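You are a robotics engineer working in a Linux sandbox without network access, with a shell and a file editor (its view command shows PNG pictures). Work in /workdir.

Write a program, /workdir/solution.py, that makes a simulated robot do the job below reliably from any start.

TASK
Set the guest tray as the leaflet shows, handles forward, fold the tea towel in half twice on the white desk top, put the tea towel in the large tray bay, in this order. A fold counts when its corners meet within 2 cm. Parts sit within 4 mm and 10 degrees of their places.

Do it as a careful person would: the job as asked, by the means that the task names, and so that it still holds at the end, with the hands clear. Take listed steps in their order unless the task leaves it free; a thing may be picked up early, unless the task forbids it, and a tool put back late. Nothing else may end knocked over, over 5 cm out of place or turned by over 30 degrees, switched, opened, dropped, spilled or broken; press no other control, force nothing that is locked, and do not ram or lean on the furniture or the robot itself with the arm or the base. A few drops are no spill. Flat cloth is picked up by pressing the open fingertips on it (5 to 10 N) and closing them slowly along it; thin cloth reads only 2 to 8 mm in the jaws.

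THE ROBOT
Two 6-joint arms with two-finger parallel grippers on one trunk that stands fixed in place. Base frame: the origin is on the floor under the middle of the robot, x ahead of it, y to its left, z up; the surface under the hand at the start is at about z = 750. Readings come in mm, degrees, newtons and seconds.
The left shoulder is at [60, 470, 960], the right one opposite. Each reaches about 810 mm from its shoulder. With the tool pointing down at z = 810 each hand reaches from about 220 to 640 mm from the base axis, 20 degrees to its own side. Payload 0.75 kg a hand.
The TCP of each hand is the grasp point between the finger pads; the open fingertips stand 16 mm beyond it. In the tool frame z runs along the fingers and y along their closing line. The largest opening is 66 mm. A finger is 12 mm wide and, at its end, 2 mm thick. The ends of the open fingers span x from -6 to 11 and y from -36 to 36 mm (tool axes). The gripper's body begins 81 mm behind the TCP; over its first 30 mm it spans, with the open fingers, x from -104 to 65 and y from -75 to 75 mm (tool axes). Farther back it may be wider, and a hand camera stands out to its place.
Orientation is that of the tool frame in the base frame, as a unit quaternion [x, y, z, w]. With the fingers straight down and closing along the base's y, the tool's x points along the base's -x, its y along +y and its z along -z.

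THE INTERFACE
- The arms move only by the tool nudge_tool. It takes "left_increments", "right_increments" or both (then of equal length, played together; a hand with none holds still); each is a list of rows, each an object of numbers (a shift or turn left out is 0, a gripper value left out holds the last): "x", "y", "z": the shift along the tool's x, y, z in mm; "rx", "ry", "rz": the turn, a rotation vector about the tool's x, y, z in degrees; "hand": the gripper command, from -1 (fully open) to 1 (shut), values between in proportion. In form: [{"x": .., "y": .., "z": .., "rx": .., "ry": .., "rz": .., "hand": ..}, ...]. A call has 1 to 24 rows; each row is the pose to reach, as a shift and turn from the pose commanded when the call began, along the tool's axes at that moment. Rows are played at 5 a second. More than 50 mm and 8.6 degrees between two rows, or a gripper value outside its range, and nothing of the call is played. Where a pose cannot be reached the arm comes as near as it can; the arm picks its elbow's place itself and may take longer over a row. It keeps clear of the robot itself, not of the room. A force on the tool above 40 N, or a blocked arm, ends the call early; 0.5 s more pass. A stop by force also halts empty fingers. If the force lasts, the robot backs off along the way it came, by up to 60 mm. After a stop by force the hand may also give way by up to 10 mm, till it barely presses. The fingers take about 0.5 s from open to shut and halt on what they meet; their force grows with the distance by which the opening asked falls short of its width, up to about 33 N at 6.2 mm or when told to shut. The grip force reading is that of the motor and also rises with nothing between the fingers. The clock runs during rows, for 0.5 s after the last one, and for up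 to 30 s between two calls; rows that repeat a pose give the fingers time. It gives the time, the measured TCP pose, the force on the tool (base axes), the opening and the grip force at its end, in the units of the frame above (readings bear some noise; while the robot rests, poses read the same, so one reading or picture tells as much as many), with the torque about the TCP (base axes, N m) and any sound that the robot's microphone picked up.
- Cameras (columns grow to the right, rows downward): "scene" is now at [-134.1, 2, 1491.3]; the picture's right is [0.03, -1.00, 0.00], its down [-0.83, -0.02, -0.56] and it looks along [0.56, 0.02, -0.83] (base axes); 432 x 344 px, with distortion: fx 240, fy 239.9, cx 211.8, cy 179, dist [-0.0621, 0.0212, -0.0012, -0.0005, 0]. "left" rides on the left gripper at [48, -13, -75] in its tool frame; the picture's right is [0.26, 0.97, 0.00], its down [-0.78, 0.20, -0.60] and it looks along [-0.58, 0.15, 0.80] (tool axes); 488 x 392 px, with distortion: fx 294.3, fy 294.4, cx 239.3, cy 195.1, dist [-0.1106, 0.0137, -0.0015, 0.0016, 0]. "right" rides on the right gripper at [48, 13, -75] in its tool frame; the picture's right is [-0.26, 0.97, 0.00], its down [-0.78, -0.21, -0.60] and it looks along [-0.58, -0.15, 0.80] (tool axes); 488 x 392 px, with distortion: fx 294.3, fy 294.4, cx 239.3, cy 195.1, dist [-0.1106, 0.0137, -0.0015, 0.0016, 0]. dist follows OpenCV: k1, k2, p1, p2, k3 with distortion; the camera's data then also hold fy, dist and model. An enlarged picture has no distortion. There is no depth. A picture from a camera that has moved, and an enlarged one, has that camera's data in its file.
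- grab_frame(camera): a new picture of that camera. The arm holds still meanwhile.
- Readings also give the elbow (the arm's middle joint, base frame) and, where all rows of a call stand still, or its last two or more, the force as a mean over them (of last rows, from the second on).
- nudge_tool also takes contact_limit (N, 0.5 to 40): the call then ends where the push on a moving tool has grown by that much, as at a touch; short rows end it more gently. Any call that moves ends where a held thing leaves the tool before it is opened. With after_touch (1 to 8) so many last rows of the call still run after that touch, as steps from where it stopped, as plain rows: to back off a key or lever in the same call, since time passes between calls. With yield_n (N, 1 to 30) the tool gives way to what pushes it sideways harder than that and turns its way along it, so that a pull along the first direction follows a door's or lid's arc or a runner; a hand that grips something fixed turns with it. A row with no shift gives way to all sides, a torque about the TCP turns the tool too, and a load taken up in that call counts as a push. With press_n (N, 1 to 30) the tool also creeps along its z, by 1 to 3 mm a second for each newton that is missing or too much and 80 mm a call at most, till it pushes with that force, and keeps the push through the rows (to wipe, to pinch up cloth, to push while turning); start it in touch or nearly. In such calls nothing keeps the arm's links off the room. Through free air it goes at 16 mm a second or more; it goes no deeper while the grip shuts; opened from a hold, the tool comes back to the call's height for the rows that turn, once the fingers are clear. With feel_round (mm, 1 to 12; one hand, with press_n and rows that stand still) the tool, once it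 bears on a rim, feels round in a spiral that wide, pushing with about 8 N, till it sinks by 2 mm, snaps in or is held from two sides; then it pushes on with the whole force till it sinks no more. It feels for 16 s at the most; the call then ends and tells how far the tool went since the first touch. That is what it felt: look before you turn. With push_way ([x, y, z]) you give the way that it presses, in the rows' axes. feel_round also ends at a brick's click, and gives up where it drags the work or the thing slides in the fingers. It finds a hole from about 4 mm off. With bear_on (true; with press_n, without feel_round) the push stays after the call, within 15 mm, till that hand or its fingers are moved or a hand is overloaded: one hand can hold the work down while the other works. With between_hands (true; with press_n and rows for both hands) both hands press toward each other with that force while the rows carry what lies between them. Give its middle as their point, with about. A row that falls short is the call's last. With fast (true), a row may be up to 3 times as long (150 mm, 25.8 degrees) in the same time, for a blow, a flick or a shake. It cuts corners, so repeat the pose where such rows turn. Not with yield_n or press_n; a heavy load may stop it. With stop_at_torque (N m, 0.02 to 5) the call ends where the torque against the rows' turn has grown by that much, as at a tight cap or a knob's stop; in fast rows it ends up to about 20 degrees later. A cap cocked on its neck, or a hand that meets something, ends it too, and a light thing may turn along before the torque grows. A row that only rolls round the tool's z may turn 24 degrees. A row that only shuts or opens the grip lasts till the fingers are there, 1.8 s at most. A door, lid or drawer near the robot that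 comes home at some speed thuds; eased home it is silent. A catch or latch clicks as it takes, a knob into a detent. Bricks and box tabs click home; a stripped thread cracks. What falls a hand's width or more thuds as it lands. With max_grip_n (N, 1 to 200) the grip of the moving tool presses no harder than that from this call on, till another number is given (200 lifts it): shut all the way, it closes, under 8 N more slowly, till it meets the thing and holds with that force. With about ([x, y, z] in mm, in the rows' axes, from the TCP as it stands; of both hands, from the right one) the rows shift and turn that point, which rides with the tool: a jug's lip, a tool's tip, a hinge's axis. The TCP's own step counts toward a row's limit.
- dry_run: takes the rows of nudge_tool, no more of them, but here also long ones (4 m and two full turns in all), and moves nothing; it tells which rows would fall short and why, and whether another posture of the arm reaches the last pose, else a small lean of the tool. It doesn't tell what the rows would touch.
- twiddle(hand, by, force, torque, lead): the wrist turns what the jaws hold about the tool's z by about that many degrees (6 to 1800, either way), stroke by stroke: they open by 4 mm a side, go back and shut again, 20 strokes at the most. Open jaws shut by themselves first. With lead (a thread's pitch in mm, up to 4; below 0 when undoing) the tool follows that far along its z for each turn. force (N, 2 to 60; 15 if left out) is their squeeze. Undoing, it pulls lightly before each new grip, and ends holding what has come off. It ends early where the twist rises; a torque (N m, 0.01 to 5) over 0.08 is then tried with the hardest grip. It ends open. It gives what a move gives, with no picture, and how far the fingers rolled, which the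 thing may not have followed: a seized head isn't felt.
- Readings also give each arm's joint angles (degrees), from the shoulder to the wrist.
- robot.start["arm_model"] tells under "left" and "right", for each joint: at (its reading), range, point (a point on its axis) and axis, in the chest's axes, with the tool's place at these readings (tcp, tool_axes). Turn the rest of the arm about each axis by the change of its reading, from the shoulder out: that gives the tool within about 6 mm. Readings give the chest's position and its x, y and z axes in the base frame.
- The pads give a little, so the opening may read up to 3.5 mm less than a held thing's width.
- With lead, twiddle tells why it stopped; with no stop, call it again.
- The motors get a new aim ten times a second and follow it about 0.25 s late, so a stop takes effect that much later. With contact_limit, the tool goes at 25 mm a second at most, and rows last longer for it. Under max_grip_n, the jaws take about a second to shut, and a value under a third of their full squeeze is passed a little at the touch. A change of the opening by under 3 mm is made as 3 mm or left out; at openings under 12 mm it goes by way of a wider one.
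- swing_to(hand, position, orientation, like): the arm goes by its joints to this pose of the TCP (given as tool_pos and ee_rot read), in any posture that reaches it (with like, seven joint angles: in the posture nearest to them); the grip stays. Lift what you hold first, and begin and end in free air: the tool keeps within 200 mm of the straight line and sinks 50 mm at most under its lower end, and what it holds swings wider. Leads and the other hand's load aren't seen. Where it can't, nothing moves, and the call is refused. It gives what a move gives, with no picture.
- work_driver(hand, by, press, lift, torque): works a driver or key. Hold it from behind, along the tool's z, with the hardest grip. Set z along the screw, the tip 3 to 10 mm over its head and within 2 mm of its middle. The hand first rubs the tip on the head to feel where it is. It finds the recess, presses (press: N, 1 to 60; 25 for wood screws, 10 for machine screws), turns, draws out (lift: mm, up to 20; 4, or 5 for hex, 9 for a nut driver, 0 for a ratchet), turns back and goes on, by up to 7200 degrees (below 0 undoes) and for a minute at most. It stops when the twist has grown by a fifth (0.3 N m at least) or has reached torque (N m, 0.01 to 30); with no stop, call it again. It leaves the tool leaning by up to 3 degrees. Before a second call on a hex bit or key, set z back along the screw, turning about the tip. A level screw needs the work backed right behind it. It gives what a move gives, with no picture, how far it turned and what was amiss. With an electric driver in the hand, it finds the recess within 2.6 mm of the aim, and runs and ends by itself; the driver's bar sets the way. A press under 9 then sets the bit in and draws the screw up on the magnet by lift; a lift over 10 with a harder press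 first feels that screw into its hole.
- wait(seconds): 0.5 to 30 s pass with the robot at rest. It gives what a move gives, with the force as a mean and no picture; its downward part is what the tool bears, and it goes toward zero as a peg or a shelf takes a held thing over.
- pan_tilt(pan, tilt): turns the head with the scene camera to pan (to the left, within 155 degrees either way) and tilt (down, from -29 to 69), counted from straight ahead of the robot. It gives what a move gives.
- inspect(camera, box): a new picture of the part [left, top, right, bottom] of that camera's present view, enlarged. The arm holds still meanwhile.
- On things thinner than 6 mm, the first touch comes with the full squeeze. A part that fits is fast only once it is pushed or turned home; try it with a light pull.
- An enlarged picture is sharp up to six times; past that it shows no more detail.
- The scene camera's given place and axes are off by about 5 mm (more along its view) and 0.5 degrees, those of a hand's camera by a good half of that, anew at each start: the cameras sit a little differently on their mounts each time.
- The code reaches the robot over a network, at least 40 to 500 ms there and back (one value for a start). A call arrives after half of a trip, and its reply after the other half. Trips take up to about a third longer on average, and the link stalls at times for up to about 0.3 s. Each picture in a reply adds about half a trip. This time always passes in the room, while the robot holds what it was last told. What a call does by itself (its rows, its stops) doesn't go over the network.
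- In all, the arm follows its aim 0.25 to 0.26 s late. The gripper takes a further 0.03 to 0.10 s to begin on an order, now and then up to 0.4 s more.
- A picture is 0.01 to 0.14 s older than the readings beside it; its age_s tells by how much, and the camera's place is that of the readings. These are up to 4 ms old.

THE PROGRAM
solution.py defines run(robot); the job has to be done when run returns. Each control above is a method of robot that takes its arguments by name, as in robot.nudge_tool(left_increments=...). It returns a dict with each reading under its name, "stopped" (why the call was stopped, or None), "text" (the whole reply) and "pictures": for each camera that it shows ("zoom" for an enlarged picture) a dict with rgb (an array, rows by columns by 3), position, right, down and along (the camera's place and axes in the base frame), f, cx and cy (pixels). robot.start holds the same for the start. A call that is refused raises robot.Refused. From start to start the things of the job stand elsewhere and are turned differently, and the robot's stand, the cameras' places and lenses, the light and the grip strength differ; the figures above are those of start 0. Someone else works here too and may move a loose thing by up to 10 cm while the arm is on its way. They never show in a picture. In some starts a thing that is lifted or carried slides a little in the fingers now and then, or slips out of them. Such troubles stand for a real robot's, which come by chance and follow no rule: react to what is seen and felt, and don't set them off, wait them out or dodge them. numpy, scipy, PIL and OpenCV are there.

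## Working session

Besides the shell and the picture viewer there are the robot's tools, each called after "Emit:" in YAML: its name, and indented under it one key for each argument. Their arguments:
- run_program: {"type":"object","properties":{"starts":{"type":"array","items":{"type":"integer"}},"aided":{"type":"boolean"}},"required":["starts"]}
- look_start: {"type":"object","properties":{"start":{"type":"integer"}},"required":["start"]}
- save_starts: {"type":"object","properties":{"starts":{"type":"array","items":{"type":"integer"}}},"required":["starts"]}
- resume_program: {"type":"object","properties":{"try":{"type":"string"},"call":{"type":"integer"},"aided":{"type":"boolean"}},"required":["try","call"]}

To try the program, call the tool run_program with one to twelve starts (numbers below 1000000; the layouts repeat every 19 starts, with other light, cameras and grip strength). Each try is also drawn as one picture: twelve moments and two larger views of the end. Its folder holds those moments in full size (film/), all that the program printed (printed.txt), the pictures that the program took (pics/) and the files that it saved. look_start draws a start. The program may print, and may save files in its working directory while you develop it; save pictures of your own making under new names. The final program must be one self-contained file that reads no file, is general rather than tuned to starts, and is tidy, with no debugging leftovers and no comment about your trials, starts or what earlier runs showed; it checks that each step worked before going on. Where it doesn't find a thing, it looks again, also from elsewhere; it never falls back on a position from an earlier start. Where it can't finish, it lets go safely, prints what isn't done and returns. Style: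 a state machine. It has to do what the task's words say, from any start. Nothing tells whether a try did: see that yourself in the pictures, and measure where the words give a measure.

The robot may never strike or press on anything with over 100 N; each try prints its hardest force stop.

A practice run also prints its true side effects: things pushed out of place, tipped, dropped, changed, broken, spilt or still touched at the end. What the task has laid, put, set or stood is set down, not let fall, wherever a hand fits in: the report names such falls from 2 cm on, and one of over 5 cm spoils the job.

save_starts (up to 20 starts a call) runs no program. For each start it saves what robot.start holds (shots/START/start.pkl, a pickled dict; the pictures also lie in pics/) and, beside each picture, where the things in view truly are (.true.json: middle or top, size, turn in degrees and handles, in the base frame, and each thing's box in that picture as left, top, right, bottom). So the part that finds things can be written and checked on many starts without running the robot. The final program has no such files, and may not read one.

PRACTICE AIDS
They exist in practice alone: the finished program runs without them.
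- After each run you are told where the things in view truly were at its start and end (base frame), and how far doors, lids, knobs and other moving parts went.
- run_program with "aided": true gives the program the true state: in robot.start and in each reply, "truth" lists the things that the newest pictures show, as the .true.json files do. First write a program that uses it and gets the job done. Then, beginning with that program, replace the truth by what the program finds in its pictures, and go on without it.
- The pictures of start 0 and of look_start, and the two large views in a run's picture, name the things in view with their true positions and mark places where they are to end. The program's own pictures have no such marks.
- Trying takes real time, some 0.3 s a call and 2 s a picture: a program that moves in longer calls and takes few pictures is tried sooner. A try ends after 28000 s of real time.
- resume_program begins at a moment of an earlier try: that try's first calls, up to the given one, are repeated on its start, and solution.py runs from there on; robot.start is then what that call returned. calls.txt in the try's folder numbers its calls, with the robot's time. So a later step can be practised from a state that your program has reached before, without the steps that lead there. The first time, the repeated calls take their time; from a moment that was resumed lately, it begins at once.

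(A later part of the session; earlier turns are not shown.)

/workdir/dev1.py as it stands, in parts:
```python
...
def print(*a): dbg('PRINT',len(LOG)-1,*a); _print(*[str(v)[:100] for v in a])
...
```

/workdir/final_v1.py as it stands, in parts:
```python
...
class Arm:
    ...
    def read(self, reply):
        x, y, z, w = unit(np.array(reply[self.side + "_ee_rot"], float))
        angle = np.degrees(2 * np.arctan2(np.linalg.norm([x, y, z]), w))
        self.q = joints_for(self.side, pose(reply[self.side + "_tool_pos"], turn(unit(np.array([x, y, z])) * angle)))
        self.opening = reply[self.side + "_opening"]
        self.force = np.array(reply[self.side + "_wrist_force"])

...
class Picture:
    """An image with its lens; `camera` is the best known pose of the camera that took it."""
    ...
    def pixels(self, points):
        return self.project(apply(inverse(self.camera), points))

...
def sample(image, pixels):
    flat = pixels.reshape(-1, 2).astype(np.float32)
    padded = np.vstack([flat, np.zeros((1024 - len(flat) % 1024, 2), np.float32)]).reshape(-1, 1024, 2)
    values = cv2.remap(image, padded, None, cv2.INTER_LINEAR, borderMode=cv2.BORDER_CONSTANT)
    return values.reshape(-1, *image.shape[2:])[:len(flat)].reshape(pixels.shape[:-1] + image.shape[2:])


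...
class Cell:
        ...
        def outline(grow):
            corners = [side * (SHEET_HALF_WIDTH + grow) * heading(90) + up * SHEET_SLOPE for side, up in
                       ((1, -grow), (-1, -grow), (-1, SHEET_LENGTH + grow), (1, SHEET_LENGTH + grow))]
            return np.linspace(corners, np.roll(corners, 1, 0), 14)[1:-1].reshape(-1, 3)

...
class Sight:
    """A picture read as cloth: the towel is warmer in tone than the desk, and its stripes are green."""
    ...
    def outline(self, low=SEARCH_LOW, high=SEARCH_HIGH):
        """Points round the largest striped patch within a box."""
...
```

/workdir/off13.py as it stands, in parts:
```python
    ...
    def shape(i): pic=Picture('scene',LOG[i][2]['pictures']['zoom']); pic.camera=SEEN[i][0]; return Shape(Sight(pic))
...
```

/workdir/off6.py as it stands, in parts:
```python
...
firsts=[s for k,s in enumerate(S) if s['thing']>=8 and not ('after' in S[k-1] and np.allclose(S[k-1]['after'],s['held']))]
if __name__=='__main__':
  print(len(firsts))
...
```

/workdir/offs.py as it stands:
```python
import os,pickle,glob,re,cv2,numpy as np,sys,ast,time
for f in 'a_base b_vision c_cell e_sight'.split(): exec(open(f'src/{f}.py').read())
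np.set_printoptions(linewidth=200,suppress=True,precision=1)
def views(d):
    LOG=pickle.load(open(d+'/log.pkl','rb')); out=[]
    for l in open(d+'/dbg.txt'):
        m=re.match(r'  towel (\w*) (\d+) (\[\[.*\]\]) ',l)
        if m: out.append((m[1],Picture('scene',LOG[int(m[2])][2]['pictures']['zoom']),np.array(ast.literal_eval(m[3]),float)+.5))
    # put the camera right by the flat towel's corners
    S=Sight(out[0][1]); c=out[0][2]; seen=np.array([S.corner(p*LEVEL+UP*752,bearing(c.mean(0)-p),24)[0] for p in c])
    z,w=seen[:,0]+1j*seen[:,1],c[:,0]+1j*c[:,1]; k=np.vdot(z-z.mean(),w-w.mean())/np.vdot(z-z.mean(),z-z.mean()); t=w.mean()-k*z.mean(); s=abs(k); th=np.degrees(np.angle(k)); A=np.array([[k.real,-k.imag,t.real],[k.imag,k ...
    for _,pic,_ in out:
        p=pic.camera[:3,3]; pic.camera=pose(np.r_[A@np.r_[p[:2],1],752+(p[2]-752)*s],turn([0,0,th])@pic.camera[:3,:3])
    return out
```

```bash
cd /workdir && ls runs/048_start1011 runs/048_start1011/film && ls runs/048_start1011/pics | tail -20 && tail -75 runs/048_start1011/calls.txt | cut -c1-150 && cat sv13.py && cat cmp4.py && cat p3.py
```

```text
runs/048_start1011:
calls.txt
film
film.png
pics
printed.txt
solution.py

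runs/048_start1011/film:
00_0s.png
01_42s.png
02_74s.png
03_114s.png
04_162s.png
05_206s.png
06_287s.png
07_363s.png
08_500s.png
09_694s.png
10_773s.png
11_888s.png
419_zoom.json
419_zoom.png
431_zoom.json
431_zoom.png
434_zoom.json
434_zoom.png
439_zoom.json
439_zoom.png
440_zoom.json
440_zoom.png
449_zoom.json
449_zoom.png
450_zoom.json
450_zoom.png
451_zoom.json
451_zoom.png
470_zoom.json
470_zoom.png
471_zoom.json
471_zoom.png
345 689.3 s nudge_tool
346 693.8 s nudge_tool
347 698.0 s nudge_tool
348 699.7 s nudge_tool
349 702.0 s nudge_tool
350 705.1 s nudge_tool
351 705.3 s inspect
352 705.6 s inspect
353 710.0 s nudge_tool
354 711.3 s nudge_tool
355 711.4 s grab_frame
356 713.5 s nudge_tool
357 714.7 s nudge_tool
358 716.6 s nudge_tool
359 718.5 s nudge_tool
360 720.7 s nudge_tool
361 723.8 s nudge_tool
362 728.1 s nudge_tool
363 732.4 s nudge_tool
364 735.3 s nudge_tool
365 738.2 s nudge_tool
366 742.6 s nudge_tool
367 746.1 s nudge_tool
368 749.3 s nudge_tool
369 749.5 s inspect
370 749.8 s inspect
371 753.6 s nudge_tool
372 757.0 s nudge_tool
373 758.2 s nudge_tool
374 760.1 s nudge_tool
375 762.0 s nudge_tool
376 763.5 s nudge_tool
377 765.8 s nudge_tool
378 769.9 s nudge_tool
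379 773.0 s nudge_tool
380 777.5 s nudge_tool
381 777.6 s inspect
382 783.0 s nudge_tool
383 787.4 s nudge_tool
384 787.6 s inspect
385 794.5 s nudge_tool
386 797.2 s nudge_tool
387 802.5 s nudge_tool
388 807.8 s nudge_tool
389 808.0 s inspect
390 808.3 s inspect
391 813.4 s nudge_tool
392 814.6 s nudge_tool
393 816.5 s nudge_tool
394 818.4 s nudge_tool
395 820.7 s nudge_tool
396 823.0 s nudge_tool
397 827.7 s nudge_tool
398 827.8 s inspect
399 828.2 s inspect
400 828.8 s inspect
401 832.8 s nudge_tool
402 836.1 s nudge_tool
403 837.4 s nudge_tool
404 839.2 s nudge_tool
405 841.2 s nudge_tool
406 843.4 s nudge_tool
407 847.3 s nudge_tool
408 851.6 s nudge_tool
409 856.9 s nudge_tool
410 862.2 s nudge_tool
411 866.2 s nudge_tool
412 870.1 s nudge_tool
413 874.4 s nudge_tool
414 876.4 s nudge_tool
415 879.1 s nudge_tool
416 883.4 s nudge_tool
417 887.5 s nudge_tool
418 887.6 s inspect
419 888.0 s inspect
# sv13.py RUN:calls ... plan views
exec(open('offs.py').read())
ims=[]; S=float(os.environ.get('S',1.2))
for a in sys.argv[1:]:
  d,cs=a.split(':'); LOG=pickle.load(open(d+'/log.pkl','rb')); SEEN={i:(cam,c) for i,cam,c in pickle.load(open(d+'/seen.pkl','rb'))}
  m=np.mean(list(SEEN.values())[0][1],0)+[20,20,0]
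  for i in map(int,cs.split(',')):
    i=min(SEEN,key=lambda k:abs(k-i)); pic=Picture('scene',LOG[i][2]['pictures']['zoom']); pic.camera,c=SEEN[i]
    s,t=np.meshgrid(np.arange(260,-250,-S),np.arange(190,-190,-S),indexing='ij'); pts=m+s[...,None]*[1,0,0]+t[...,None]*[0,1,0]; pts[...,2]=754
    rgb=sample(pic.rgb,pic.pixels(pts)); im=np.clip(rgb*150/np.median(rgb[rgb>0]),0,255).astype(np.uint8)[:,:,::-1].copy(); cv2.putText(im,f'{d[-3:]} {i}',(3,12),0,.4,(0,0,255),1)
    for k,p in enumerate(c): cv2.circle(im,(int((190-(p[1]-m[1]))/S),int((260-(p[0]-m[0]))/S)),2,(0,0,255),-1)
    ims.append(im)
n=4; ims+=[ims[0]*0]*(-len(ims)%n)
cv2.imwrite('v/a.png',np.vstack([np.hstack(ims[k:k+n]) for k in range(0,len(ims),n)]))
import sys,re,glob,numpy as np,ast
for run in sys.argv[1:]:
  for d in sorted(glob.glob(f'runs/{run}_*'),key=lambda s:int(s.split('start')[1])):
    n=int(d.split('start')[1]); out=[f'{n}/{n%19}']; step=''
    for l in open(d+'/dbg.txt'):
        if l.startswith('VARIANT'): out.append(l[8:].strip()+' |')
        if l.startswith('STEP'): w=l.split(); step=dict(slide='sl',carry_middle='M',lay_flap='F' if w[2:3]==['1'] else 'N',fold_across='X',open_cuff='cuff',move_to_bay='B').get(w[1],w[1]); out.append(step)
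        if l.startswith('    closed'): out[-1]+='/%.1f'%float(l.split()[-1])
        if l.startswith('  fit'): out.append('fit'+','.join(x[1:] for x in l.split()[1:]))
        if l.startswith('PRINT') and not re.match(r'PRINT \d+ (real|gap|All)',l): out.append('!'+('slip' if 'left the tool' in l else 'force' if 'force' in l else l.split(':')[-1].strip()[-22:].replace(' ','_')))
        if l.startswith('Traceback'): out.append('CRASH')
        m=re.match(r'SURVEY (\d+) (\[\[.*\]\]) (\S+)',l)
        if m and step:
            c=np.array(ast.literal_eval(m[2]),float); u=c[3]-c[0]; u[2]=0; u/=np.linalg.norm(u)+1e-9; packet=np.linalg.norm(c[3]-c[0])<200
            if packet: u=np.array([0,1,0.]) if m[3]=='BAY' else np.array([np.cos(np.radians(float(l.split()[-1]))),np.sin(np.radians(float(l.split()[-1]))),0])
            v=np.array([-u[1],u[0],0]); f=lambda w:'(%d,%d)'%(round(w@u),round(w@v))
            if step=='sl': out.append(m[3])
            elif packet: out.append(''.join(f(c[k]-c[3]) for k in range(3))+'=%d/%d'%tuple(max(np.linalg.norm((a-b)[:k]) for a in c for b in c) for k in(2,3)))
            elif step=='M': out.append(f(c[1]-c[0])+f(c[2]-c[3]))
            elif step=='N' and np.linalg.norm(c[2]-c[3])>60: out.append(f(c[1]-c[0]))
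            else: out.append(f(c[1]-c[0])+f(c[2]-c[3]))
    print(*out)
import os
NUMBER=int(os.getcwd().split('start')[-1]) if 'start' in os.getcwd() else 0
def spy(cls,name,after,before=None):
    f=getattr(cls,name)
    def g(self,*a,**k):
        if before: before(self,*a,**k)
        r=f(self,*a,**k); after and after(self,r,*a,**k); return r
    setattr(cls,name,g)
def corners(robot):
    for t in robot.truth or []:
        if t['name']=='tea towel': return np.array(t['own_corners'],float),t
    return np.zeros((4,3)),dict(lies_open=0,top_z=0)
SEEN=[]
def seen(T,r,*a):
    c,t=corners(T.cell.robot); dbg('  towel',len(LOG)-1,c.astype(int).tolist(),t['lies_open'],t['top_z']); SEEN.append((len(LOG)-1,r.picture.camera,c)); pickle.dump(SEEN,open('seen.pkl','wb'))
spy(Towel,'look',seen)
def surveyed(T,s):
    c,t=corners(T.cell.robot)
    dbg('SURVEY',len(LOG)-1,c.astype(int).tolist(),'BAY' if s is None else f'{s.length:.0f}x{s.width:.0f}/{s.area/s.length/s.width:.2f} at {s.frame[:2,3]} {s.bearing:.0f}')
spy(Towel,'survey',surveyed)
spy(Sight,'match',lambda s,r,p,f,*a:dbg('    match',(inverse(f)@r[0])[:2,3],'%.1f fit %.2f'%(bearing((inverse(f)@r[0])[:3,0]),r[1])))
spy(ClothHand,'press',lambda s,r,t,*a:dbg('    pressed',len(LOG)-1,s.tips()-apply(t,TIPS),'roll %.1f'%np.degrees(s.arm.tool()[2,1])))
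spy(ClothHand,'check_hold',None,lambda s:dbg('    hold',len(LOG)-1,s.tips(),s.arm.opening))
spy(ClothHand,'pinch',lambda s,r,*a:dbg('    closed',s.arm.opening))
for n in 'slide carry_middle lay_flap fold_across open_cuff pat_corners move_to_bay'.split(): spy(Towel,n,None,lambda s,*a,n=n:dbg('STEP',n,*[x for x in a if np.isscalar(x)]))
def towel_only(J):
    def survey():
        c=J.cell; c.make_way(); c.find_rings(); c.find_leaflet(); c.calibrate(c.arms['left']); c.world.x[c.world.arm['left'][12]]-=1.9; return J.check_towel
    J.survey=survey; J.cell.check_things=lambda:None; J.parts.all_set=lambda:True
spy(Towel,'top_miss',lambda s,r,c:dbg('  MISS',r[:2],'drag',0,'c3',apply(inverse(c),corners(s.cell.robot)[0][3])[:2]))
def stage(H,*a,**k):
    if STAGE: 
        H.cell.robot.grab_frame(camera='scene'); c=corners(H.cell.robot)[0]; u=unit((c.mean(0)-H.tips())*LEVEL); dbg('  STAGE',STAGE[0],*['(%d,%d)'%(round(w@u),round(w@np.cross(UP,u))) for w in c[:3]-c[3]])
STAGE=[]
spy(Towel,'move_to_bay',lambda *a:STAGE.clear(),lambda *a:STAGE.append('B'))
def variant(k): pass
def main(robot):
    J=Job(robot); towel_only(J); variant(NUMBER); J.run(); J.cell.make_way(); J.towel.look(box_corners((200,-200),(790,650)))
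    c,t=corners(robot); dbg('END',c.astype(int).tolist(),robot.clock); print('gap',round(max(np.linalg.norm((a-b)[:2]) for a in c for b in c)))
```

View /workdir/runs/048_start1011/film.png

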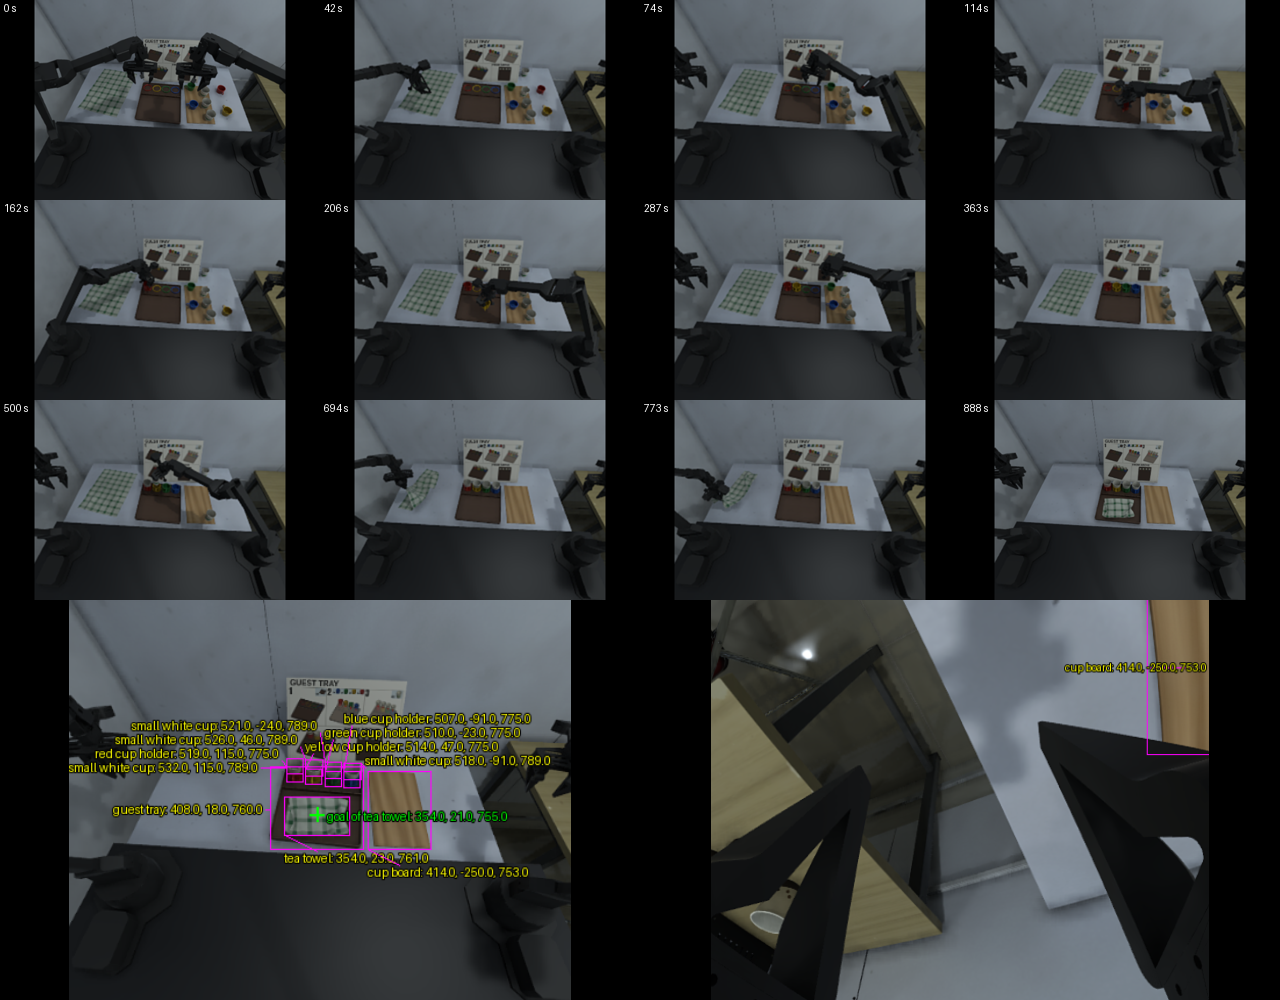

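```bash
cd /workdir && ls runs/048_start1011/pics/*.png | tail -22 && python3 - <<'E'
import glob,cv2,numpy as np
fs=sorted(glob.glob('runs/048_start1011/pics/*_zoom.png'))[-13:]
ims=[]
for f in fs:
    im=cv2.imread(f); print(f,im.shape)
    s=min(420/im.shape[1],380/im.shape[0]); im=cv2.resize(im,None,fx=s,fy=s,interpolation=cv2.INTER_AREA if s<1 else cv2.INTER_CUBIC)
    im=np.clip(im*1.5,0,255).astype(np.uint8)
    o=np.zeros((380,420,3),np.uint8); o[:im.shape[0],:im.shape[1]]=im[:380,:420]; cv2.putText(o,f[-12:-9],(3,14),0,.5,(0,0,255),1); ims.append(o)
ims=ims[-12:]
cv2.imwrite('v/a.png',np.vstack([np.hstack(ims[k:k+4]) for k in range(0,12,4)]))
E
```

```text
runs/048_start1011/pics/363_zoom.png
runs/048_start1011/pics/364_zoom.png
runs/048_start1011/pics/365_zoom.png
runs/048_start1011/pics/373_zoom.png
runs/048_start1011/pics/376_zoom.png
runs/048_start1011/pics/381_zoom.png
runs/048_start1011/pics/382_zoom.png
runs/048_start1011/pics/385_left.png
runs/048_start1011/pics/399_zoom.png
runs/048_start1011/pics/400_zoom.png
runs/048_start1011/pics/403_left.png
runs/048_start1011/pics/418_zoom.png
runs/048_start1011/pics/419_zoom.png
runs/048_start1011/pics/431_zoom.png
runs/048_start1011/pics/434_zoom.png
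runs/048_start1011/pics/439_zoom.png
runs/048_start1011/pics/440_zoom.png
runs/048_start1011/pics/449_zoom.png
runs/048_start1011/pics/450_zoom.png
runs/048_start1011/pics/451_zoom.png
runs/048_start1011/pics/470_zoom.png
runs/048_start1011/pics/471_zoom.png
runs/048_start1011/pics/399_zoom.png (343, 432, 3)
runs/048_start1011/pics/400_zoom.png (343, 432, 3)
runs/048_start1011/pics/418_zoom.png (343, 432, 3)
runs/048_start1011/pics/419_zoom.png (343, 432, 3)
runs/048_start1011/pics/431_zoom.png (343, 432, 3)
runs/048_start1011/pics/434_zoom.png (343, 432, 3)
runs/048_start1011/pics/439_zoom.png (343, 432, 3)
runs/048_start1011/pics/440_zoom.png (343, 432, 3)
runs/048_start1011/pics/449_zoom.png (343, 432, 3)
runs/048_start1011/pics/450_zoom.png (343, 432, 3)
runs/048_start1011/pics/451_zoom.png (343, 432, 3)
runs/048_start1011/pics/470_zoom.png (343, 432, 3)
runs/048_start1011/pics/471_zoom.png (343, 432, 3)
```

View /workdir/v/a.png

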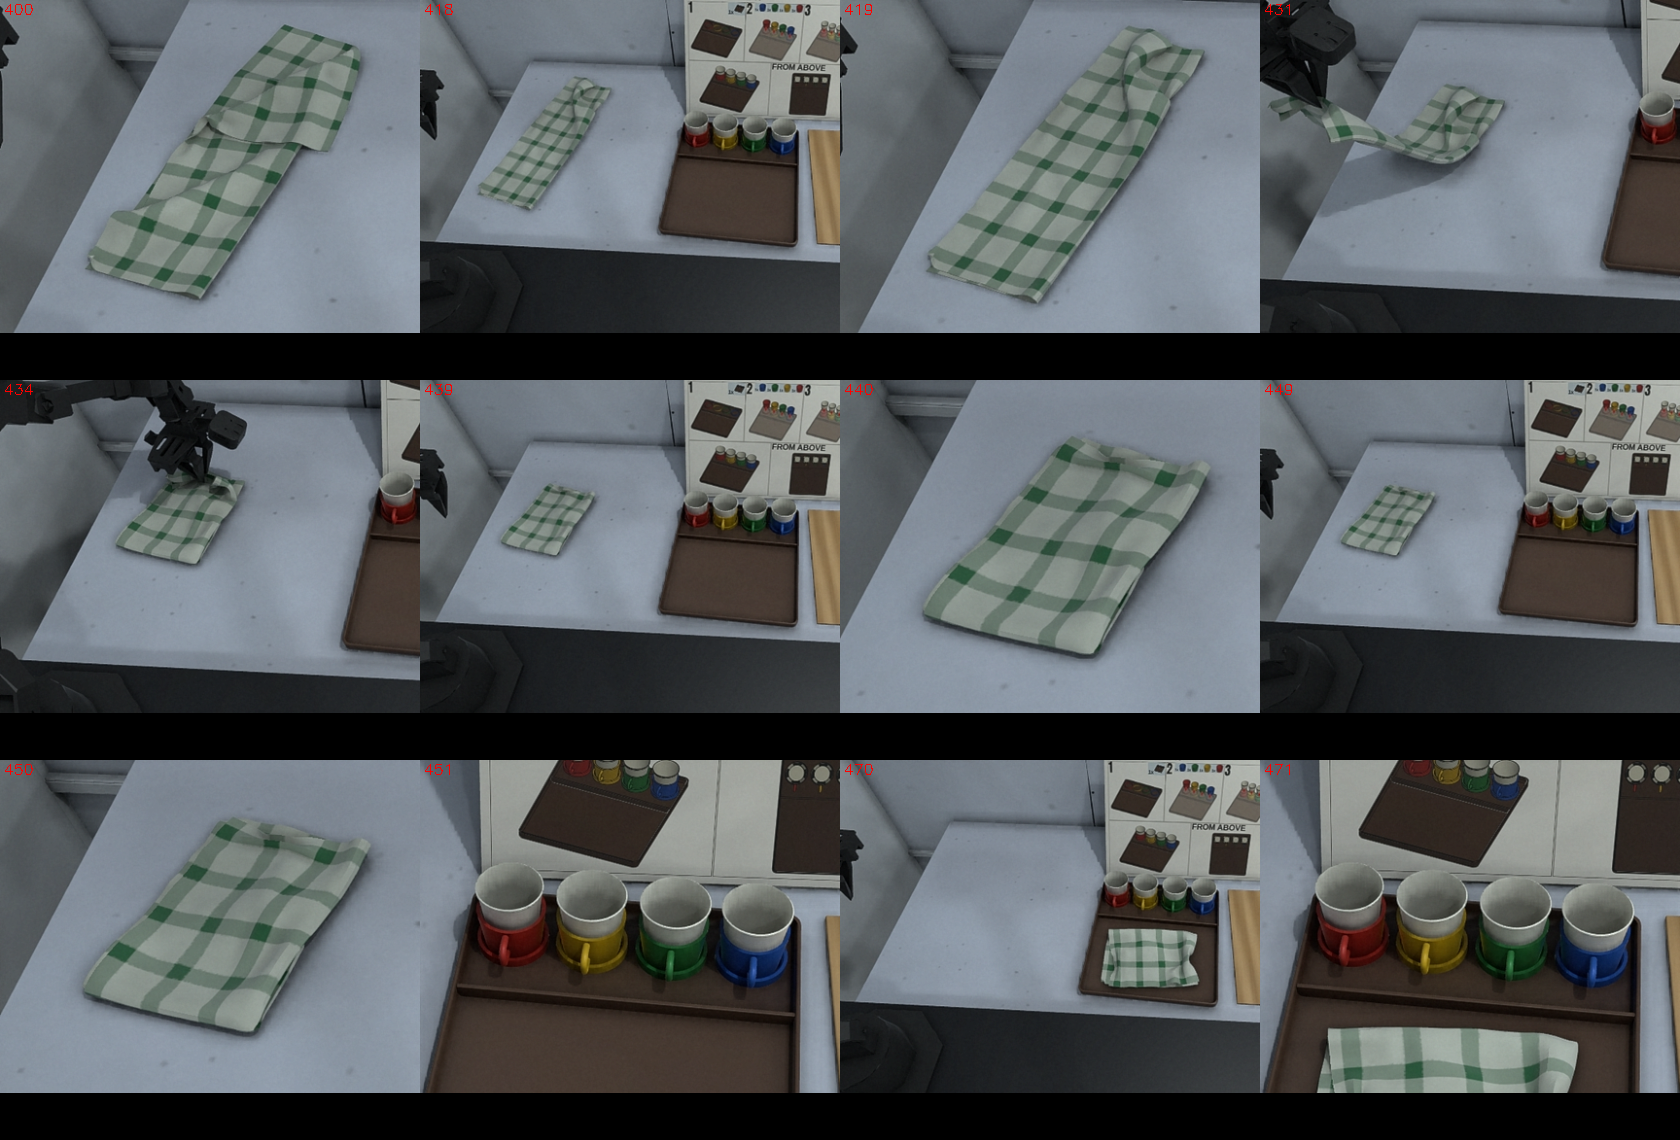

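```bash
cd /workdir && ls runs | sed 's/_start.*//' | uniq -c | tr '\n' ' '; echo; python3 cmp4.py 039 040 041 042 043 2>&1 | cut -c1-230
```

```text
      1 002       1 003       1 004       1 005       3 006      10 007       3 008       5 009       6 010      10 011      10 012       8 013      12 014      12 015      12 016      12 017      12 018      12 019      12 020      12 021      12 022       2 023       6 024       4 025      12 026      12 027       8 028      12 029      12 030      12 031      12 032      12 033      12 034      12 035      12 036      12 037      10 038      12 039      12 040      12 041      12 042      12 043       8 044       4 045       6 046       6 047      12 048 
495/1 10.5 | M/2.2 (133,-219)(-174,-179) N/2.0 (24,1) F/1.8 (22,2)(4,-3) X/4.6 (-6,3)(-15,2)(4,-4)=20/21 cuff (-6,3)(-15,2)(4,-4)=20/21 cuff (-5,4)(-15,2)(4,-4)=20/21 cuff (-5,4)(-15,2)(4,-4)=20/21 B/5.0 (-16,6)(-14,9)(1,-2)=18/20
498/4 8 | M/2.0 (141,-210)(-169,-186) N/2.2 (16,-7) F/1.6 (19,-4)(3,-1) X/5.2 (11,-5)(1,-11)(2,-2)=12/19 B/4.3 (1,-2)(-4,-10)(1,-1)=10/15 !setting_the_tray
499/5 10.5 | M/2.2 (137,-210)(-154,-181) N/2.2 (6,-3) F/2.2 (10,-1)(3,1) X/3.6 (4,3)(0,3)(1,2)=5/14 B/4.0 (-1,8)(0,4)(0,3)=8/16 !setting_the_tray
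500/6 8 | M/2.2 (138,-211)(-173,-181) N/2.0 (17,-4) F/2.2 (21,1)(-2,-4) X/3.6 (-64,-23)(-45,-14)(-4,-3)=68/83 cuff (-64,-24)(-45,-15)(-4,-3)=68/83 cuff (-61,-8)(-43,-10)(-6,-2)=61/77 cuff (-56,-3)(-42,-9)(-5,-2)=55/73 B/6.7 (-44,-
501/7 8 | M/2.3 (137,-213)(-160,-185) N/1.9 (15,-2) F/2.3 (16,-2)(4,-3) X/4.7 (8,-2)(-2,-2)(4,-2)=9/12 B/6.9 (2,2)(-3,1)(2,-1)=5/10 !setting_the_tray
503/9 10.5 | sl 409x300/1.00 M/2.0 (141,-207)(-158,-178) N/2.0 (8,-7) F/2.0 (12,-6)(-5,-4) X/3.1 (2,-1)(3,-3)(-5,-2)=8/19 B/5.5 (0,4)(0,-1)(-2,2)=5/15 !setting_the_tray
506/12 8 | M/2.2 (137,-208)(-167,-183) N/1.6 (11,-1) F/1.6 (12,0)(4,2) X/3.1 (-5,-7)(4,-7)(-1,9)=17/22 cuff (-2,-9)(2,-7)(-3,9)=17/24 cuff (-2,-9)(2,-7)(-3,9)=17/24 cuff (-3,-8)(2,-7)(-3,9)=17/24 B/6.5 (-15,2)(4,-2)(-2,11)=19/26 !
507/13 10.5 | M/2.0 (137,-212)(-161,-181) N/2.0 (15,-5) F !_fingers_hold_no_cloth (15,-5)(-169,-186) F/1.8 (21,1)(5,-7) X/7.2 (-4,0)(-17,3)(3,-5)=21/21 B/5.8 (-9,7)(-10,12)(2,-1)=17/18 !setting_the_tray
508/14 10.5 | M/2.0 (146,-209)(-165,-173) N/1.8 (6,-9) F/1.8 (10,-8)(-5,-3) X/4.2 (4,2)(5,-4)(-2,0)=8/16 B/4.4 (-8,7)(-7,-1)(-10,4)=10/17 !setting_the_tray
509/15 8 | M/1.9 (137,-209)(-163,-185) N/1.9 (9,-5) F/1.9 (15,-1)(5,-5) X/3.5 (5,-3)(-4,-3)(3,-5)=9/10 B/4.2 (-3,3)(-7,-2)(3,-3)=10/12 !setting_the_tray
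511/17 10.5 | M/2.0 (140,-210)(-164,-181) N/2.0 (8,-8) F/2.0 (12,-5)(-4,-2) X/3.3 (2,0)(1,-3)(-3,-1)=5/16 B/5.9 (1,3)(0,-3)(-2,0)=6/15 !setting_the_tray
512/18 8 | M/1.9 (137,-211)(-161,-178) N/1.8 (23,-1) F/1.9 (21,-1)(5,-7) X/5.2 (4,-3)(-6,-4)(5,-7)=11/18 B/4.3 (-5,-1)(-11,-3)(2,-5)=13/17 !setting_the_tray
514/1 11 -1 63 | M/1.9 (142,-212)(-155,-176) N/1.6 (7,-6) F/1.9 (13,-3)(3,-1) X/3.2 (9,-1)(3,-1)(2,-1)=9/12 B/8.3 (3,3)(-3,1)(-1,1)=6/9
515/2 14 -2 70 | M/2.4 (139,-214)(-157,-181) N/2.4 (11,-10) F/1.9 (12,-10)(0,-1) X/3.7 (0,1)(5,-5)(-1,0)=7/23 B/8.2 (5,6)(11,1)(-1,1)=12/20
516/3 14 -6 70 | M/1.9 (135,-215)(-163,-179) N/1.9 (11,-9) F/2.2 (14,-5)(2,-1) X/2.9 (-5,3)(-5,1)(1,0)=6/17 cuff (-7,3)(-5,1)(1,0)=8/22 cuff (-7,3)(-5,1)(1,0)=8/22 cuff (-7,3)(-5,1)(1,0)=8/22 B/7.4 (-11,3)(-9,2)(0,0)=11/21
517/4 14 -6 63 | M/2.3 (135,-215)(-161,-183) N/1.8 (12,-13) F/1.6 (11,-12)(-10,-1) X/3.2 (2,6)(2,-1)(-4,4)=7/17 cuff (2,7)(1,-1)(-3,5)=8/17 B/6.6 (-1,14)(-3,4)(-8,8)=14/20
519/6 14 -2 63 | M/1.9 (143,-212)(-156,-176) N/1.9 (9,-10) F/2.6 (14,-7)(-4,-8) X/3.7 (4,5)(-3,1)(-1,-2)=8/16 B/4.2 (-2,8)(-4,1)(-1,-3)=11/15
520/7 14 -2 63 | M/2.2 (141,-216)(-160,-187) N/2.0 (16,-16) F/2.0 (20,-12)(5,-10) X/6.0 (6,-1)(-5,-11)(5,-9)=14/17 B/4.8 (-7,3)(-12,-12)(2,-9)=16/18
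521/8 14 -2 70 | sl 411x299/1.00 M/2.0 (140,-214)(-155,-178) N/1.6 (9,-9) F/1.6 (12,-7)(2,-3) X/3.2 (0,-4)(2,-7)(0,-1)=7/19 B/6.0 (0,0)(2,-6)(0,0)=6/17
523/10 14 -6 63 | M/2.5 (136,-212)(-161,-181) N/2.8 (12,-8) F/2.0 (16,-7)(1,-3) X/3.8 (11,-3)(3,-8)(-1,-2)=12/16 B/4.5 (-6,14)(8,-2)(0,-2)=21/23
524/11 11 -1 63 | M/2.0 (142,-211)(-162,-180) N/2.2 (11,-8) F/1.8 (12,-7)(-1,-1) X/4.5 (11,-1)(4,-5)(0,-1)=11/16 B/5.0 (7,3)(3,-1)(-1,0)=8/14
525/12 14 -6 70 | M/2.0 (136,-212)(-156,-179) N/2.0 (10,-6) F/2.0 (12,-4)(4,-1) X/3.7 (5,-9)(9,-11)(1,1)=14/23 cuff (6,-10)(9,-11)(1,1)=14/22 cuff (6,-10)(9,-11)(1,1)=14/22 cuff (6,-10)(9,-11)(1,1)=14/22 B/7.1 (7,-3)(12,-5)(-1,2)=
526/13 11 -1 70 | M/1.9 (141,-210)(-166,-186) N/2.2 (7,-8) F/2.2 (12,-5)(-5,-2) X/3.4 (0,2)(3,1)(-7,11)=14/17 cuff (0,3)(3,1)(-7,11)=14/16 cuff (0,3)(3,1)(-7,11)=14/16 cuff (0,3)(3,1)(-7,11)=14/16 B/4.3 (-9,13)(-1,8)(-13,17)=21/21
528/15 11 -1 70 | M/2.5 (143,-210)(-152,-183) N/2.1 (10,-4) F/1.8 (13,-2)(5,-3) X/3.6 (7,-3)(1,-3)(3,-2)=7/11 B/6.1 (-1,4)(0,-1)(1,-1)=5/10
533/1 14 3 62 B 1 40 | M/1.9 (143,-213)(-163,-181) N/1.8 (10,-5) F/1.9 (13,-5)(4,-4) X/3.8 (6,-1)(1,-6)(3,-3)=7/14 B/6.2 (-6,6)(-8,-3)(1,-1)=9/14
534/2 18 2 54 B 1 48 | M/1.9 (147,-211)(-93,-116) N/1.9 (13,1) F/2.6 (15,-1)(-39,-55) X/4.1 (-8,40)(1,45)(-46,-49)=105/105 cuff (9,42)(-1,45)(-45,-50)=106/106 cuff (10,43)(0,45)(-44,-50)=107/107 cuff (10,43)(0,45)(-44,-50)=107/107
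535/3 17 -2 54 B 1 40 | M/2.5 (134,-216)(-157,-179) N/1.9 (11,-13) F/1.7 (15,-11)(0,0) X/2.9 (-1,5)(1,-5)(-1,0)=10/18 cuff (1,6)(1,-4)(-1,0)=10/16 cuff (1,6)(1,-4)(-1,0)=10/16 cuff (1,6)(1,-4)(-1,0)=10/16 B/6.1 (-10,8)(-6,-1)(-8,1
536/4 17 -2 62 B 1 58 | M/2.3 (140,-214)(-159,-176) N/2.1 (7,-14) F/2.1 (12,-12)(1,1) X/3.8 (0,4)(4,-5)(-2,3)=10/18 cuff (1,6)(3,-5)(-2,3)=11/21 B/5.1 (-6,6)(-2,-6)(-2,2)=12/19
538/6 18 2 62 B -1 58 | M/2.2 (139,-216)(-153,-174) N/1.9 (9,-10) F/2.2 (10,-9)(-10,-4) X/3.3 (-1,2)(5,-4)(-3,0)=8/17 cuff (0,3)(4,-3)(-3,0)=7/18 B/6.7 (-3,7)(1,-2)(-4,0)=9/20
539/7 18 2 54 B 1 58 | M/1.9 (139,-217)(-159,-173) N/1.6 (8,-11) F/1.8 (11,-10)(-1,-3) X/3.6 (0,-2)(5,-9)(-2,-2)=10/19 cuff (-1,-3)(5,-8)(-2,-2)=9/21 cuff (-1,-3)(5,-8)(-2,-2)=9/21 cuff (0,-1)(5,-8)(-1,-1)=9/19 B/8.2 (-9,-2)(1,-6)
540/8 18 2 62 B 1 40 | sl 411x297/1.00 M/2.0 (141,-214)(-152,-182) N/2.0 (11,-8) F/1.7 (12,-7)(3,-3) X/7.4 (1,-3)(-3,-7)(2,-2)=7/19 B/3.2 (-7,0)(-11,-6)(-4,1)=12/18
542/10 17 -2 54 B -1 58 | M/2.3 (136,-214)(-153,-178) N/2.0 (8,-10) F/1.8 (13,-8)(0,0) X/4.0 (10,-9)(10,-12)(0,0)=15/20 cuff (9,-9)(9,-12)(0,0)=15/21 cuff (9,-9)(9,-12)(0,0)=15/22 cuff (10,-8)(9,-12)(0,1)=15/20 B/5.1 (10,-5)(11,-8
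543/11 14 3 54 B 1 48 | M/2.2 (138,-211)(-156,-179) N/2.5 (9,-10) F/1.8 (11,-8)(1,-1) X/4.3 (-7,-3)(1,-7)(0,-1)=9/21 cuff (-4,0)(1,-6)(1,-1)=8/16 B/5.0 (-2,1)(2,-6)(0,0)=8/17
544/12 17 -2 62 B 1 48 | M/1.9 (139,-216)(-151,-174) N/2.2 (11,-8) F/1.8 (12,-6)(2,-3) X/3.5 (1,1)(4,-6)(0,-1)=7/14 cuff (0,0)(3,-5)(0,-1)=5/16 B/6.1 (-2,3)(2,-4)(0,-1)=8/17
545/13 14 3 62 B 1 58 | M/2.2 (141,-214)(-154,-185) N/1.9 (12,-13) F/1.9 (14,-10)(-13,-6) X/3.4 (-2,3)(0,-6)(-5,-3)=9/19 B/5.9 (-4,5)(-3,-4)(-6,-2)=9/20
547/15 14 3 54 B -1 58 | M/2.2 (144,-212)(-151,-182) N/1.9 (12,-4) F/1.9 (15,-3)(4,-7) X/3.5 (5,-5)(-2,-6)(4,-5)=7/15 B/6.2 (-6,0)(-8,-6)(1,-5)=10/13
552/1 26 P 22 | M/1.9 (142,-211)(-158,-179) N/1.9 (10,-10) F/1.6 (16,-7)(3,-2) X/3.2 (3,-7)(7,-9)(1,0)=10/23 cuff (6,-5)(7,-9)(1,0)=10/21 cuff (6,-4)(7,-8)(1,0)=10/21 cuff (6,-5)(7,-9)(1,0)=10/21 pat (10,-2)(8,-7)(1,0)=10/15 B/5.4
553/2 34 P 22 | M/2.2 (140,-214)(-159,-183) N/1.9 (12,-9) F/2.4 (18,-6)(-6,-8) X/3.5 (17,2)(4,-1)(1,-4)=17/19 pat (17,1)(7,-1)(1,-3)=17/19 B/6.2 (9,6)(4,0)(0,-1)=11/14
554/3 17 P 22 | M/2.0 (140,-214)(-160,-184) N/1.6 (11,-12) F/1.6 (13,-11)(3,-3) X/2.8 (-2,0)(2,-9)(0,-1)=9/23 pat (2,0)(2,-9)(-1,-2)=9/17 B/4.4 (-1,2)(2,-9)(0,-1)=11/18
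555/4 17 P 0 | M/1.9 (143,-212)(-163,-182) N/2.4 (9,-14) F/2.4 !slip (9,-14)(-165,-184) F/1.9 (14,-10)(-5,-2) X/2.9 (-5,5)(-2,-2)(-3,-1)=8/20 pat (-6,6)(-1,-1)(-3,-1)=8/15 B/4.4 (-20,18)(-15,9)(-17,8)=26/29
557/6 34 P 0 | M/2.0 (139,-212)(-160,-181) N/1.7 (8,-11) F/1.7 (13,-8)(2,-2) X/5.1 (-67,-34)(10,-2)(1,-2)=83/83 cuff (19,3)(10,-2)(1,-2)=19/20 pat (20,4)(11,-2)(2,-1)=20/20 B/6.1 (10,3)(12,2)(1,0)=12/13
558/7 34 P 0 | M/2.5 (141,-215)(-159,-183) N/2.5 (12,-13) F/1.9 (14,-12)(-4,-11) X/3.2 (7,-4)(15,-7)(-2,-5)=16/32 cuff (17,4)(13,-5)(-2,-2)=19/20 pat (14,5)(12,-5)(-2,-2)=17/17 B/4.9 (5,9)(11,2)(-10,2)=21/21
559/8 34 P 22 | sl 412x298/1.00 M/2.0 (142,-215)(-157,-180) N/1.7 (12,-7) F/2.0 (13,-8)(3,-3) X/4.3 (16,-1)(7,-7)(1,-3)=16/17 pat (15,0)(7,-7)(2,-2)=15/16 B/6.3 (11,5)(13,2)(1,-1)=13/15
561/10 17 P 0 | M/2.2 (142,-212)(-167,-186) N/2.6 (11,-11) F/2.2 (18,-6)(0,-7) X/4.4 (7,-4)(-2,-8)(1,-4)=9/17 pat (7,-2)(-1,-7)(2,-4)=9/12 B/4.4 (-9,7)(-9,-7)(1,-3)=14/16
562/11 26 P 22 | M/1.9 (139,-211)(-168,-182) N/1.8 (9,-6) F/1.8 (10,-6)(-5,0) X/3.1 (2,0)(6,-3)(-3,4)=10/18 pat (4,2)(6,-2)(-2,5)=10/13 B/4.7 (-6,12)(1,4)(-8,9)=13/19
563/12 17 P 22 | M/2.2 (140,-210)(-154,-179) N/2.2 (11,-4) F/1.8 (14,-2)(5,0) X/3.3 (-3,0)(1,0)(1,1)=4/20 pat (1,2)(1,0)(2,1)=2/12 B/7.7 (-1,5)(-2,0)(-1,2)=5/13
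564/13 26 P 0 | M/2.0 (153,-206)(-179,-165) N/1.7 (6,-15) F/2.0 (13,-10)(3,-9) X/3.4 (22,-12)(14,-20)(4,-9)=25/26 pat (22,-12)(13,-21)(4,-9)=25/25 B/8.0 (5,-8)(10,-16)(0,-9)=18/18
566/15 26 P 0 | M/2.0 (138,-212)(-154,-185) N/1.9 (11,-8) F/2.0 (15,-6)(2,-8) X/3.6 (14,-4)(6,-9)(2,-6)=14/15 pat (12,-5)(5,-11)(2,-6)=13/13 B/4.1 (2,1)(3,-9)(1,-5)=10/12
570/0 sl 410x300/1.00 M/2.4 (138,-212)(-154,-176) N/1.7 (8,-7) F/2.7 (10,-8)(-3,-2) X/3.4 (1,5)(4,-1)(-2,3)=7/17 pat_corners (2,6)(4,-1)(-1,3)=7/14 B/4.4 (-9,8)(-6,1)(-9,4)=12/17
572/2 !s_missed_the_white_cup M/2.2 (140,-217)(-157,-174) N/2.4 (10,-12) F/2.2 (16,-8)(-4,-9) X/4.2 (11,-2)(1,-6)(0,-5)=11/14 pat_corners (10,-2)(2,-6)(2,-5)=10/13 B/4.8 (2,1)(2,-6)(1,-5)=7/12
573/3 M/2.0 (137,-216)(-158,-169) N/2.0 (19,-6) F/2.0 (22,-2)(1,-8) X/3.7 (10,-7)(1,-8)(4,-8)=12/18 pat_corners (11,-7)(2,-7)(4,-5)=12/16 B/4.1 (2,-1)(-1,-6)(2,-4)=6/11
575/5 M/2.2 (134,-214)(-153,-172) N/2.5 (8,-6) F/2.5 !slip (8,-6)(-158,-175) F/2.5 (10,-5)(1,-1) X/6.5 (3,4)(6,-2)(1,-1)=6/13 pat_corners (4,5)(6,-1)(1,0)=6/13 B/7.6 (-1,5)(2,-2)(0,0)=7/14
576/6 M/2.8 (139,-212)(-97,-148) N/1.9 (5,-6) F/2.5 (28,1)(13,-31) X !slip (29,6)(10,-33) X/2.8 !did_not_get_both_plies (25,6)(10,-33) X/2.5 !did_not_get_both_plies (24,5)(9,-34) X/4.0 (7,-8)(-9,-11)(10,-34)=35/35 pat_corners (7,-
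578/8 sl 412x299/1.00 M/2.1 (138,-214)(-153,-175) N/1.7 (9,-7) F/2.1 (13,-6)(-7,-7) X/3.2 (10,2)(3,-1)(-1,-2)=12/16 pat_corners (11,3)(4,-1)(1,-1)=11/15 B/7.0 (-4,11)(-2,0)(-1,-1)=12/16
579/9 sl 410x298/1.00 M/2.0 (140,-215)(-158,-176) N/2.0 (12,-8) F/1.8 (16,-6)(2,-3) X/3.7 (13,0)(4,-6)(2,-2)=13/17 pat_corners (13,1)(5,-5)(2,-2)=13/15 B/4.2 (2,5)(3,-5)(1,-1)=10/14
582/12 M/2.1 (138,-212)(-162,-168) N/1.8 (8,-12) F/1.8 (15,-8)(-8,-3) X/3.5 (5,0)(6,-5)(-2,1)=10/19 pat_corners (7,1)(7,-6)(-2,1)=11/13 B/5.9 (0,4)(0,-5)(-3,3)=9/14
584/14 M/2.2 (143,-215)(-159,-168) N/1.9 (7,-10) F/1.9 (11,-7)(0,-2) X/8.1 (10,1)(3,-4)(-2,0)=12/15 pat_corners (10,1)(4,-5)(-2,-1)=12/14 B/4.3 (1,5)(2,-4)(-1,0)=9/14
586/16 sl 411x299/1.00 M/2.1 (139,-214)(-158,-178) N/2.1 (12,-11) F/1.8 (15,-10)(1,-2) X/3.1 (7,-2)(7,-9)(2,-2)=11/17 pat_corners (9,-2)(8,-10)(2,-2)=12/12 B/4.5 (2,3)(2,-8)(0,-2)=11/14
587/17 M/2.2 (141,-213)(-160,-164) N/1.9 (9,-9) F/1.6 (13,-6)(0,2) X/4.3 (1,3)(5,-1)(0,2)=5/17 cuff (2,5)(5,0)(0,2)=5/17 cuff (2,5)(5,0)(0,2)=5/17 cuff (2,5)(5,0)(0,2)=5/17 pat_corners (5,6)(5,0)(1,2)=7/15 B/4.6 (-3,7)(-2,0)(-1,3)
588/18 !slip !er_is_not_where_it_was !er_is_not_where_it_was !er_is_not_where_it_was !er_is_not_where_it_was !force !er_is_not_where_it_was !er_is_not_where_it_was !er_is_not_where_it_was !er_is_not_where_it_was !towel_in_the_larg
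```

```bash
cd /workdir && cat runs/048_start1011/pics/440_zoom.json; echo; cat > sv14.py <<'E'
# sv14.py DIR:pic,pic ... plan views from saved pictures
import sys,json,os,cv2,numpy as np
exec(open('final_v1.py').read())
def load(f):
    d=json.load(open(f+'.json')); d['rgb']=cv2.imread(f+'.png')[:,:,::-1].copy(); return Picture('scene',d)
if __name__=='__main__':
  ims=[]; S=float(os.environ.get('S',.7)); R=int(os.environ.get('R',150))
  for a in sys.argv[1:]:
    d,cs=a.split(':')
    for i in cs.split(','):
      pic=load(f'runs/{d}/pics/{i}_zoom'); o=Sight(pic).outline(); m=(o.max(0)+o.min(0))/2
      s,t=np.meshgrid(np.arange(R,-R,-S),np.arange(R,-R,-S),indexing='ij'); pts=m+s[...,None]*[1,0,0]+t[...,None]*[0,1,0]; pts[...,2]=760
      rgb=sample(pic.rgb,pic.pixels(pts)); im=np.clip(rgb*150/np.median(rgb[rgb>0]),0,255).astype(np.uint8)[:,:,::-1].copy(); cv2.putText(im,f'{d[-4:]} {i}',(3,12),0,.4,(0,0,255),1); ims.append(im)
  n=4; ims+=[ims[0]*0]*(-len(ims)%n)
  cv2.imwrite('v/a.png',np.vstack([np.hstack(ims[k:k+n]) for k in range(0,len(ims),n)]))
E
for s in 1007 1009 1010 1011; do ls runs/048_start$s/pics/*zoom.png | tail -9 | sed 's/.*\///;s/_zoom.png//' | tr '\n' ' '; echo; done
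```

```text
{"position": [-133.0, 3.8, 1492.7], "right": [0.0518, -0.9987, 0.0], "down": [-0.8177, -0.0424, -0.5741], "along": [0.5733, 0.0297, -0.8188], "f": 1235.6, "cx": 793.5, "cy": 316.5, "age_s": 0.098}
476 479 485 486 494 495 496 514 515 
407 410 415 416 426 427 428 446 447 
403 406 412 413 422 423 424 444 445 
431 434 439 440 449 450 451 470 471 
```

```bash
cd /workdir && python3 sv14.py 048_start1011:440,450,470 048_start1007:486,495,514 048_start1009:416,427,446 048_start1010:413,423,444 && python3 - <<'E'
import cv2,numpy as np
im=cv2.imread('/workdir/v/a.png'); h=im.shape[0]//3; w=im.shape[1]//4
t=[im[r*h:(r+1)*h,c*w:(c+1)*w] for r in range(3) for c in range(4)]
cv2.imwrite('/workdir/v/b.png',np.vstack([np.hstack(t[k::3]) for k in range(3)]))
E
```

```text
(no output)
```

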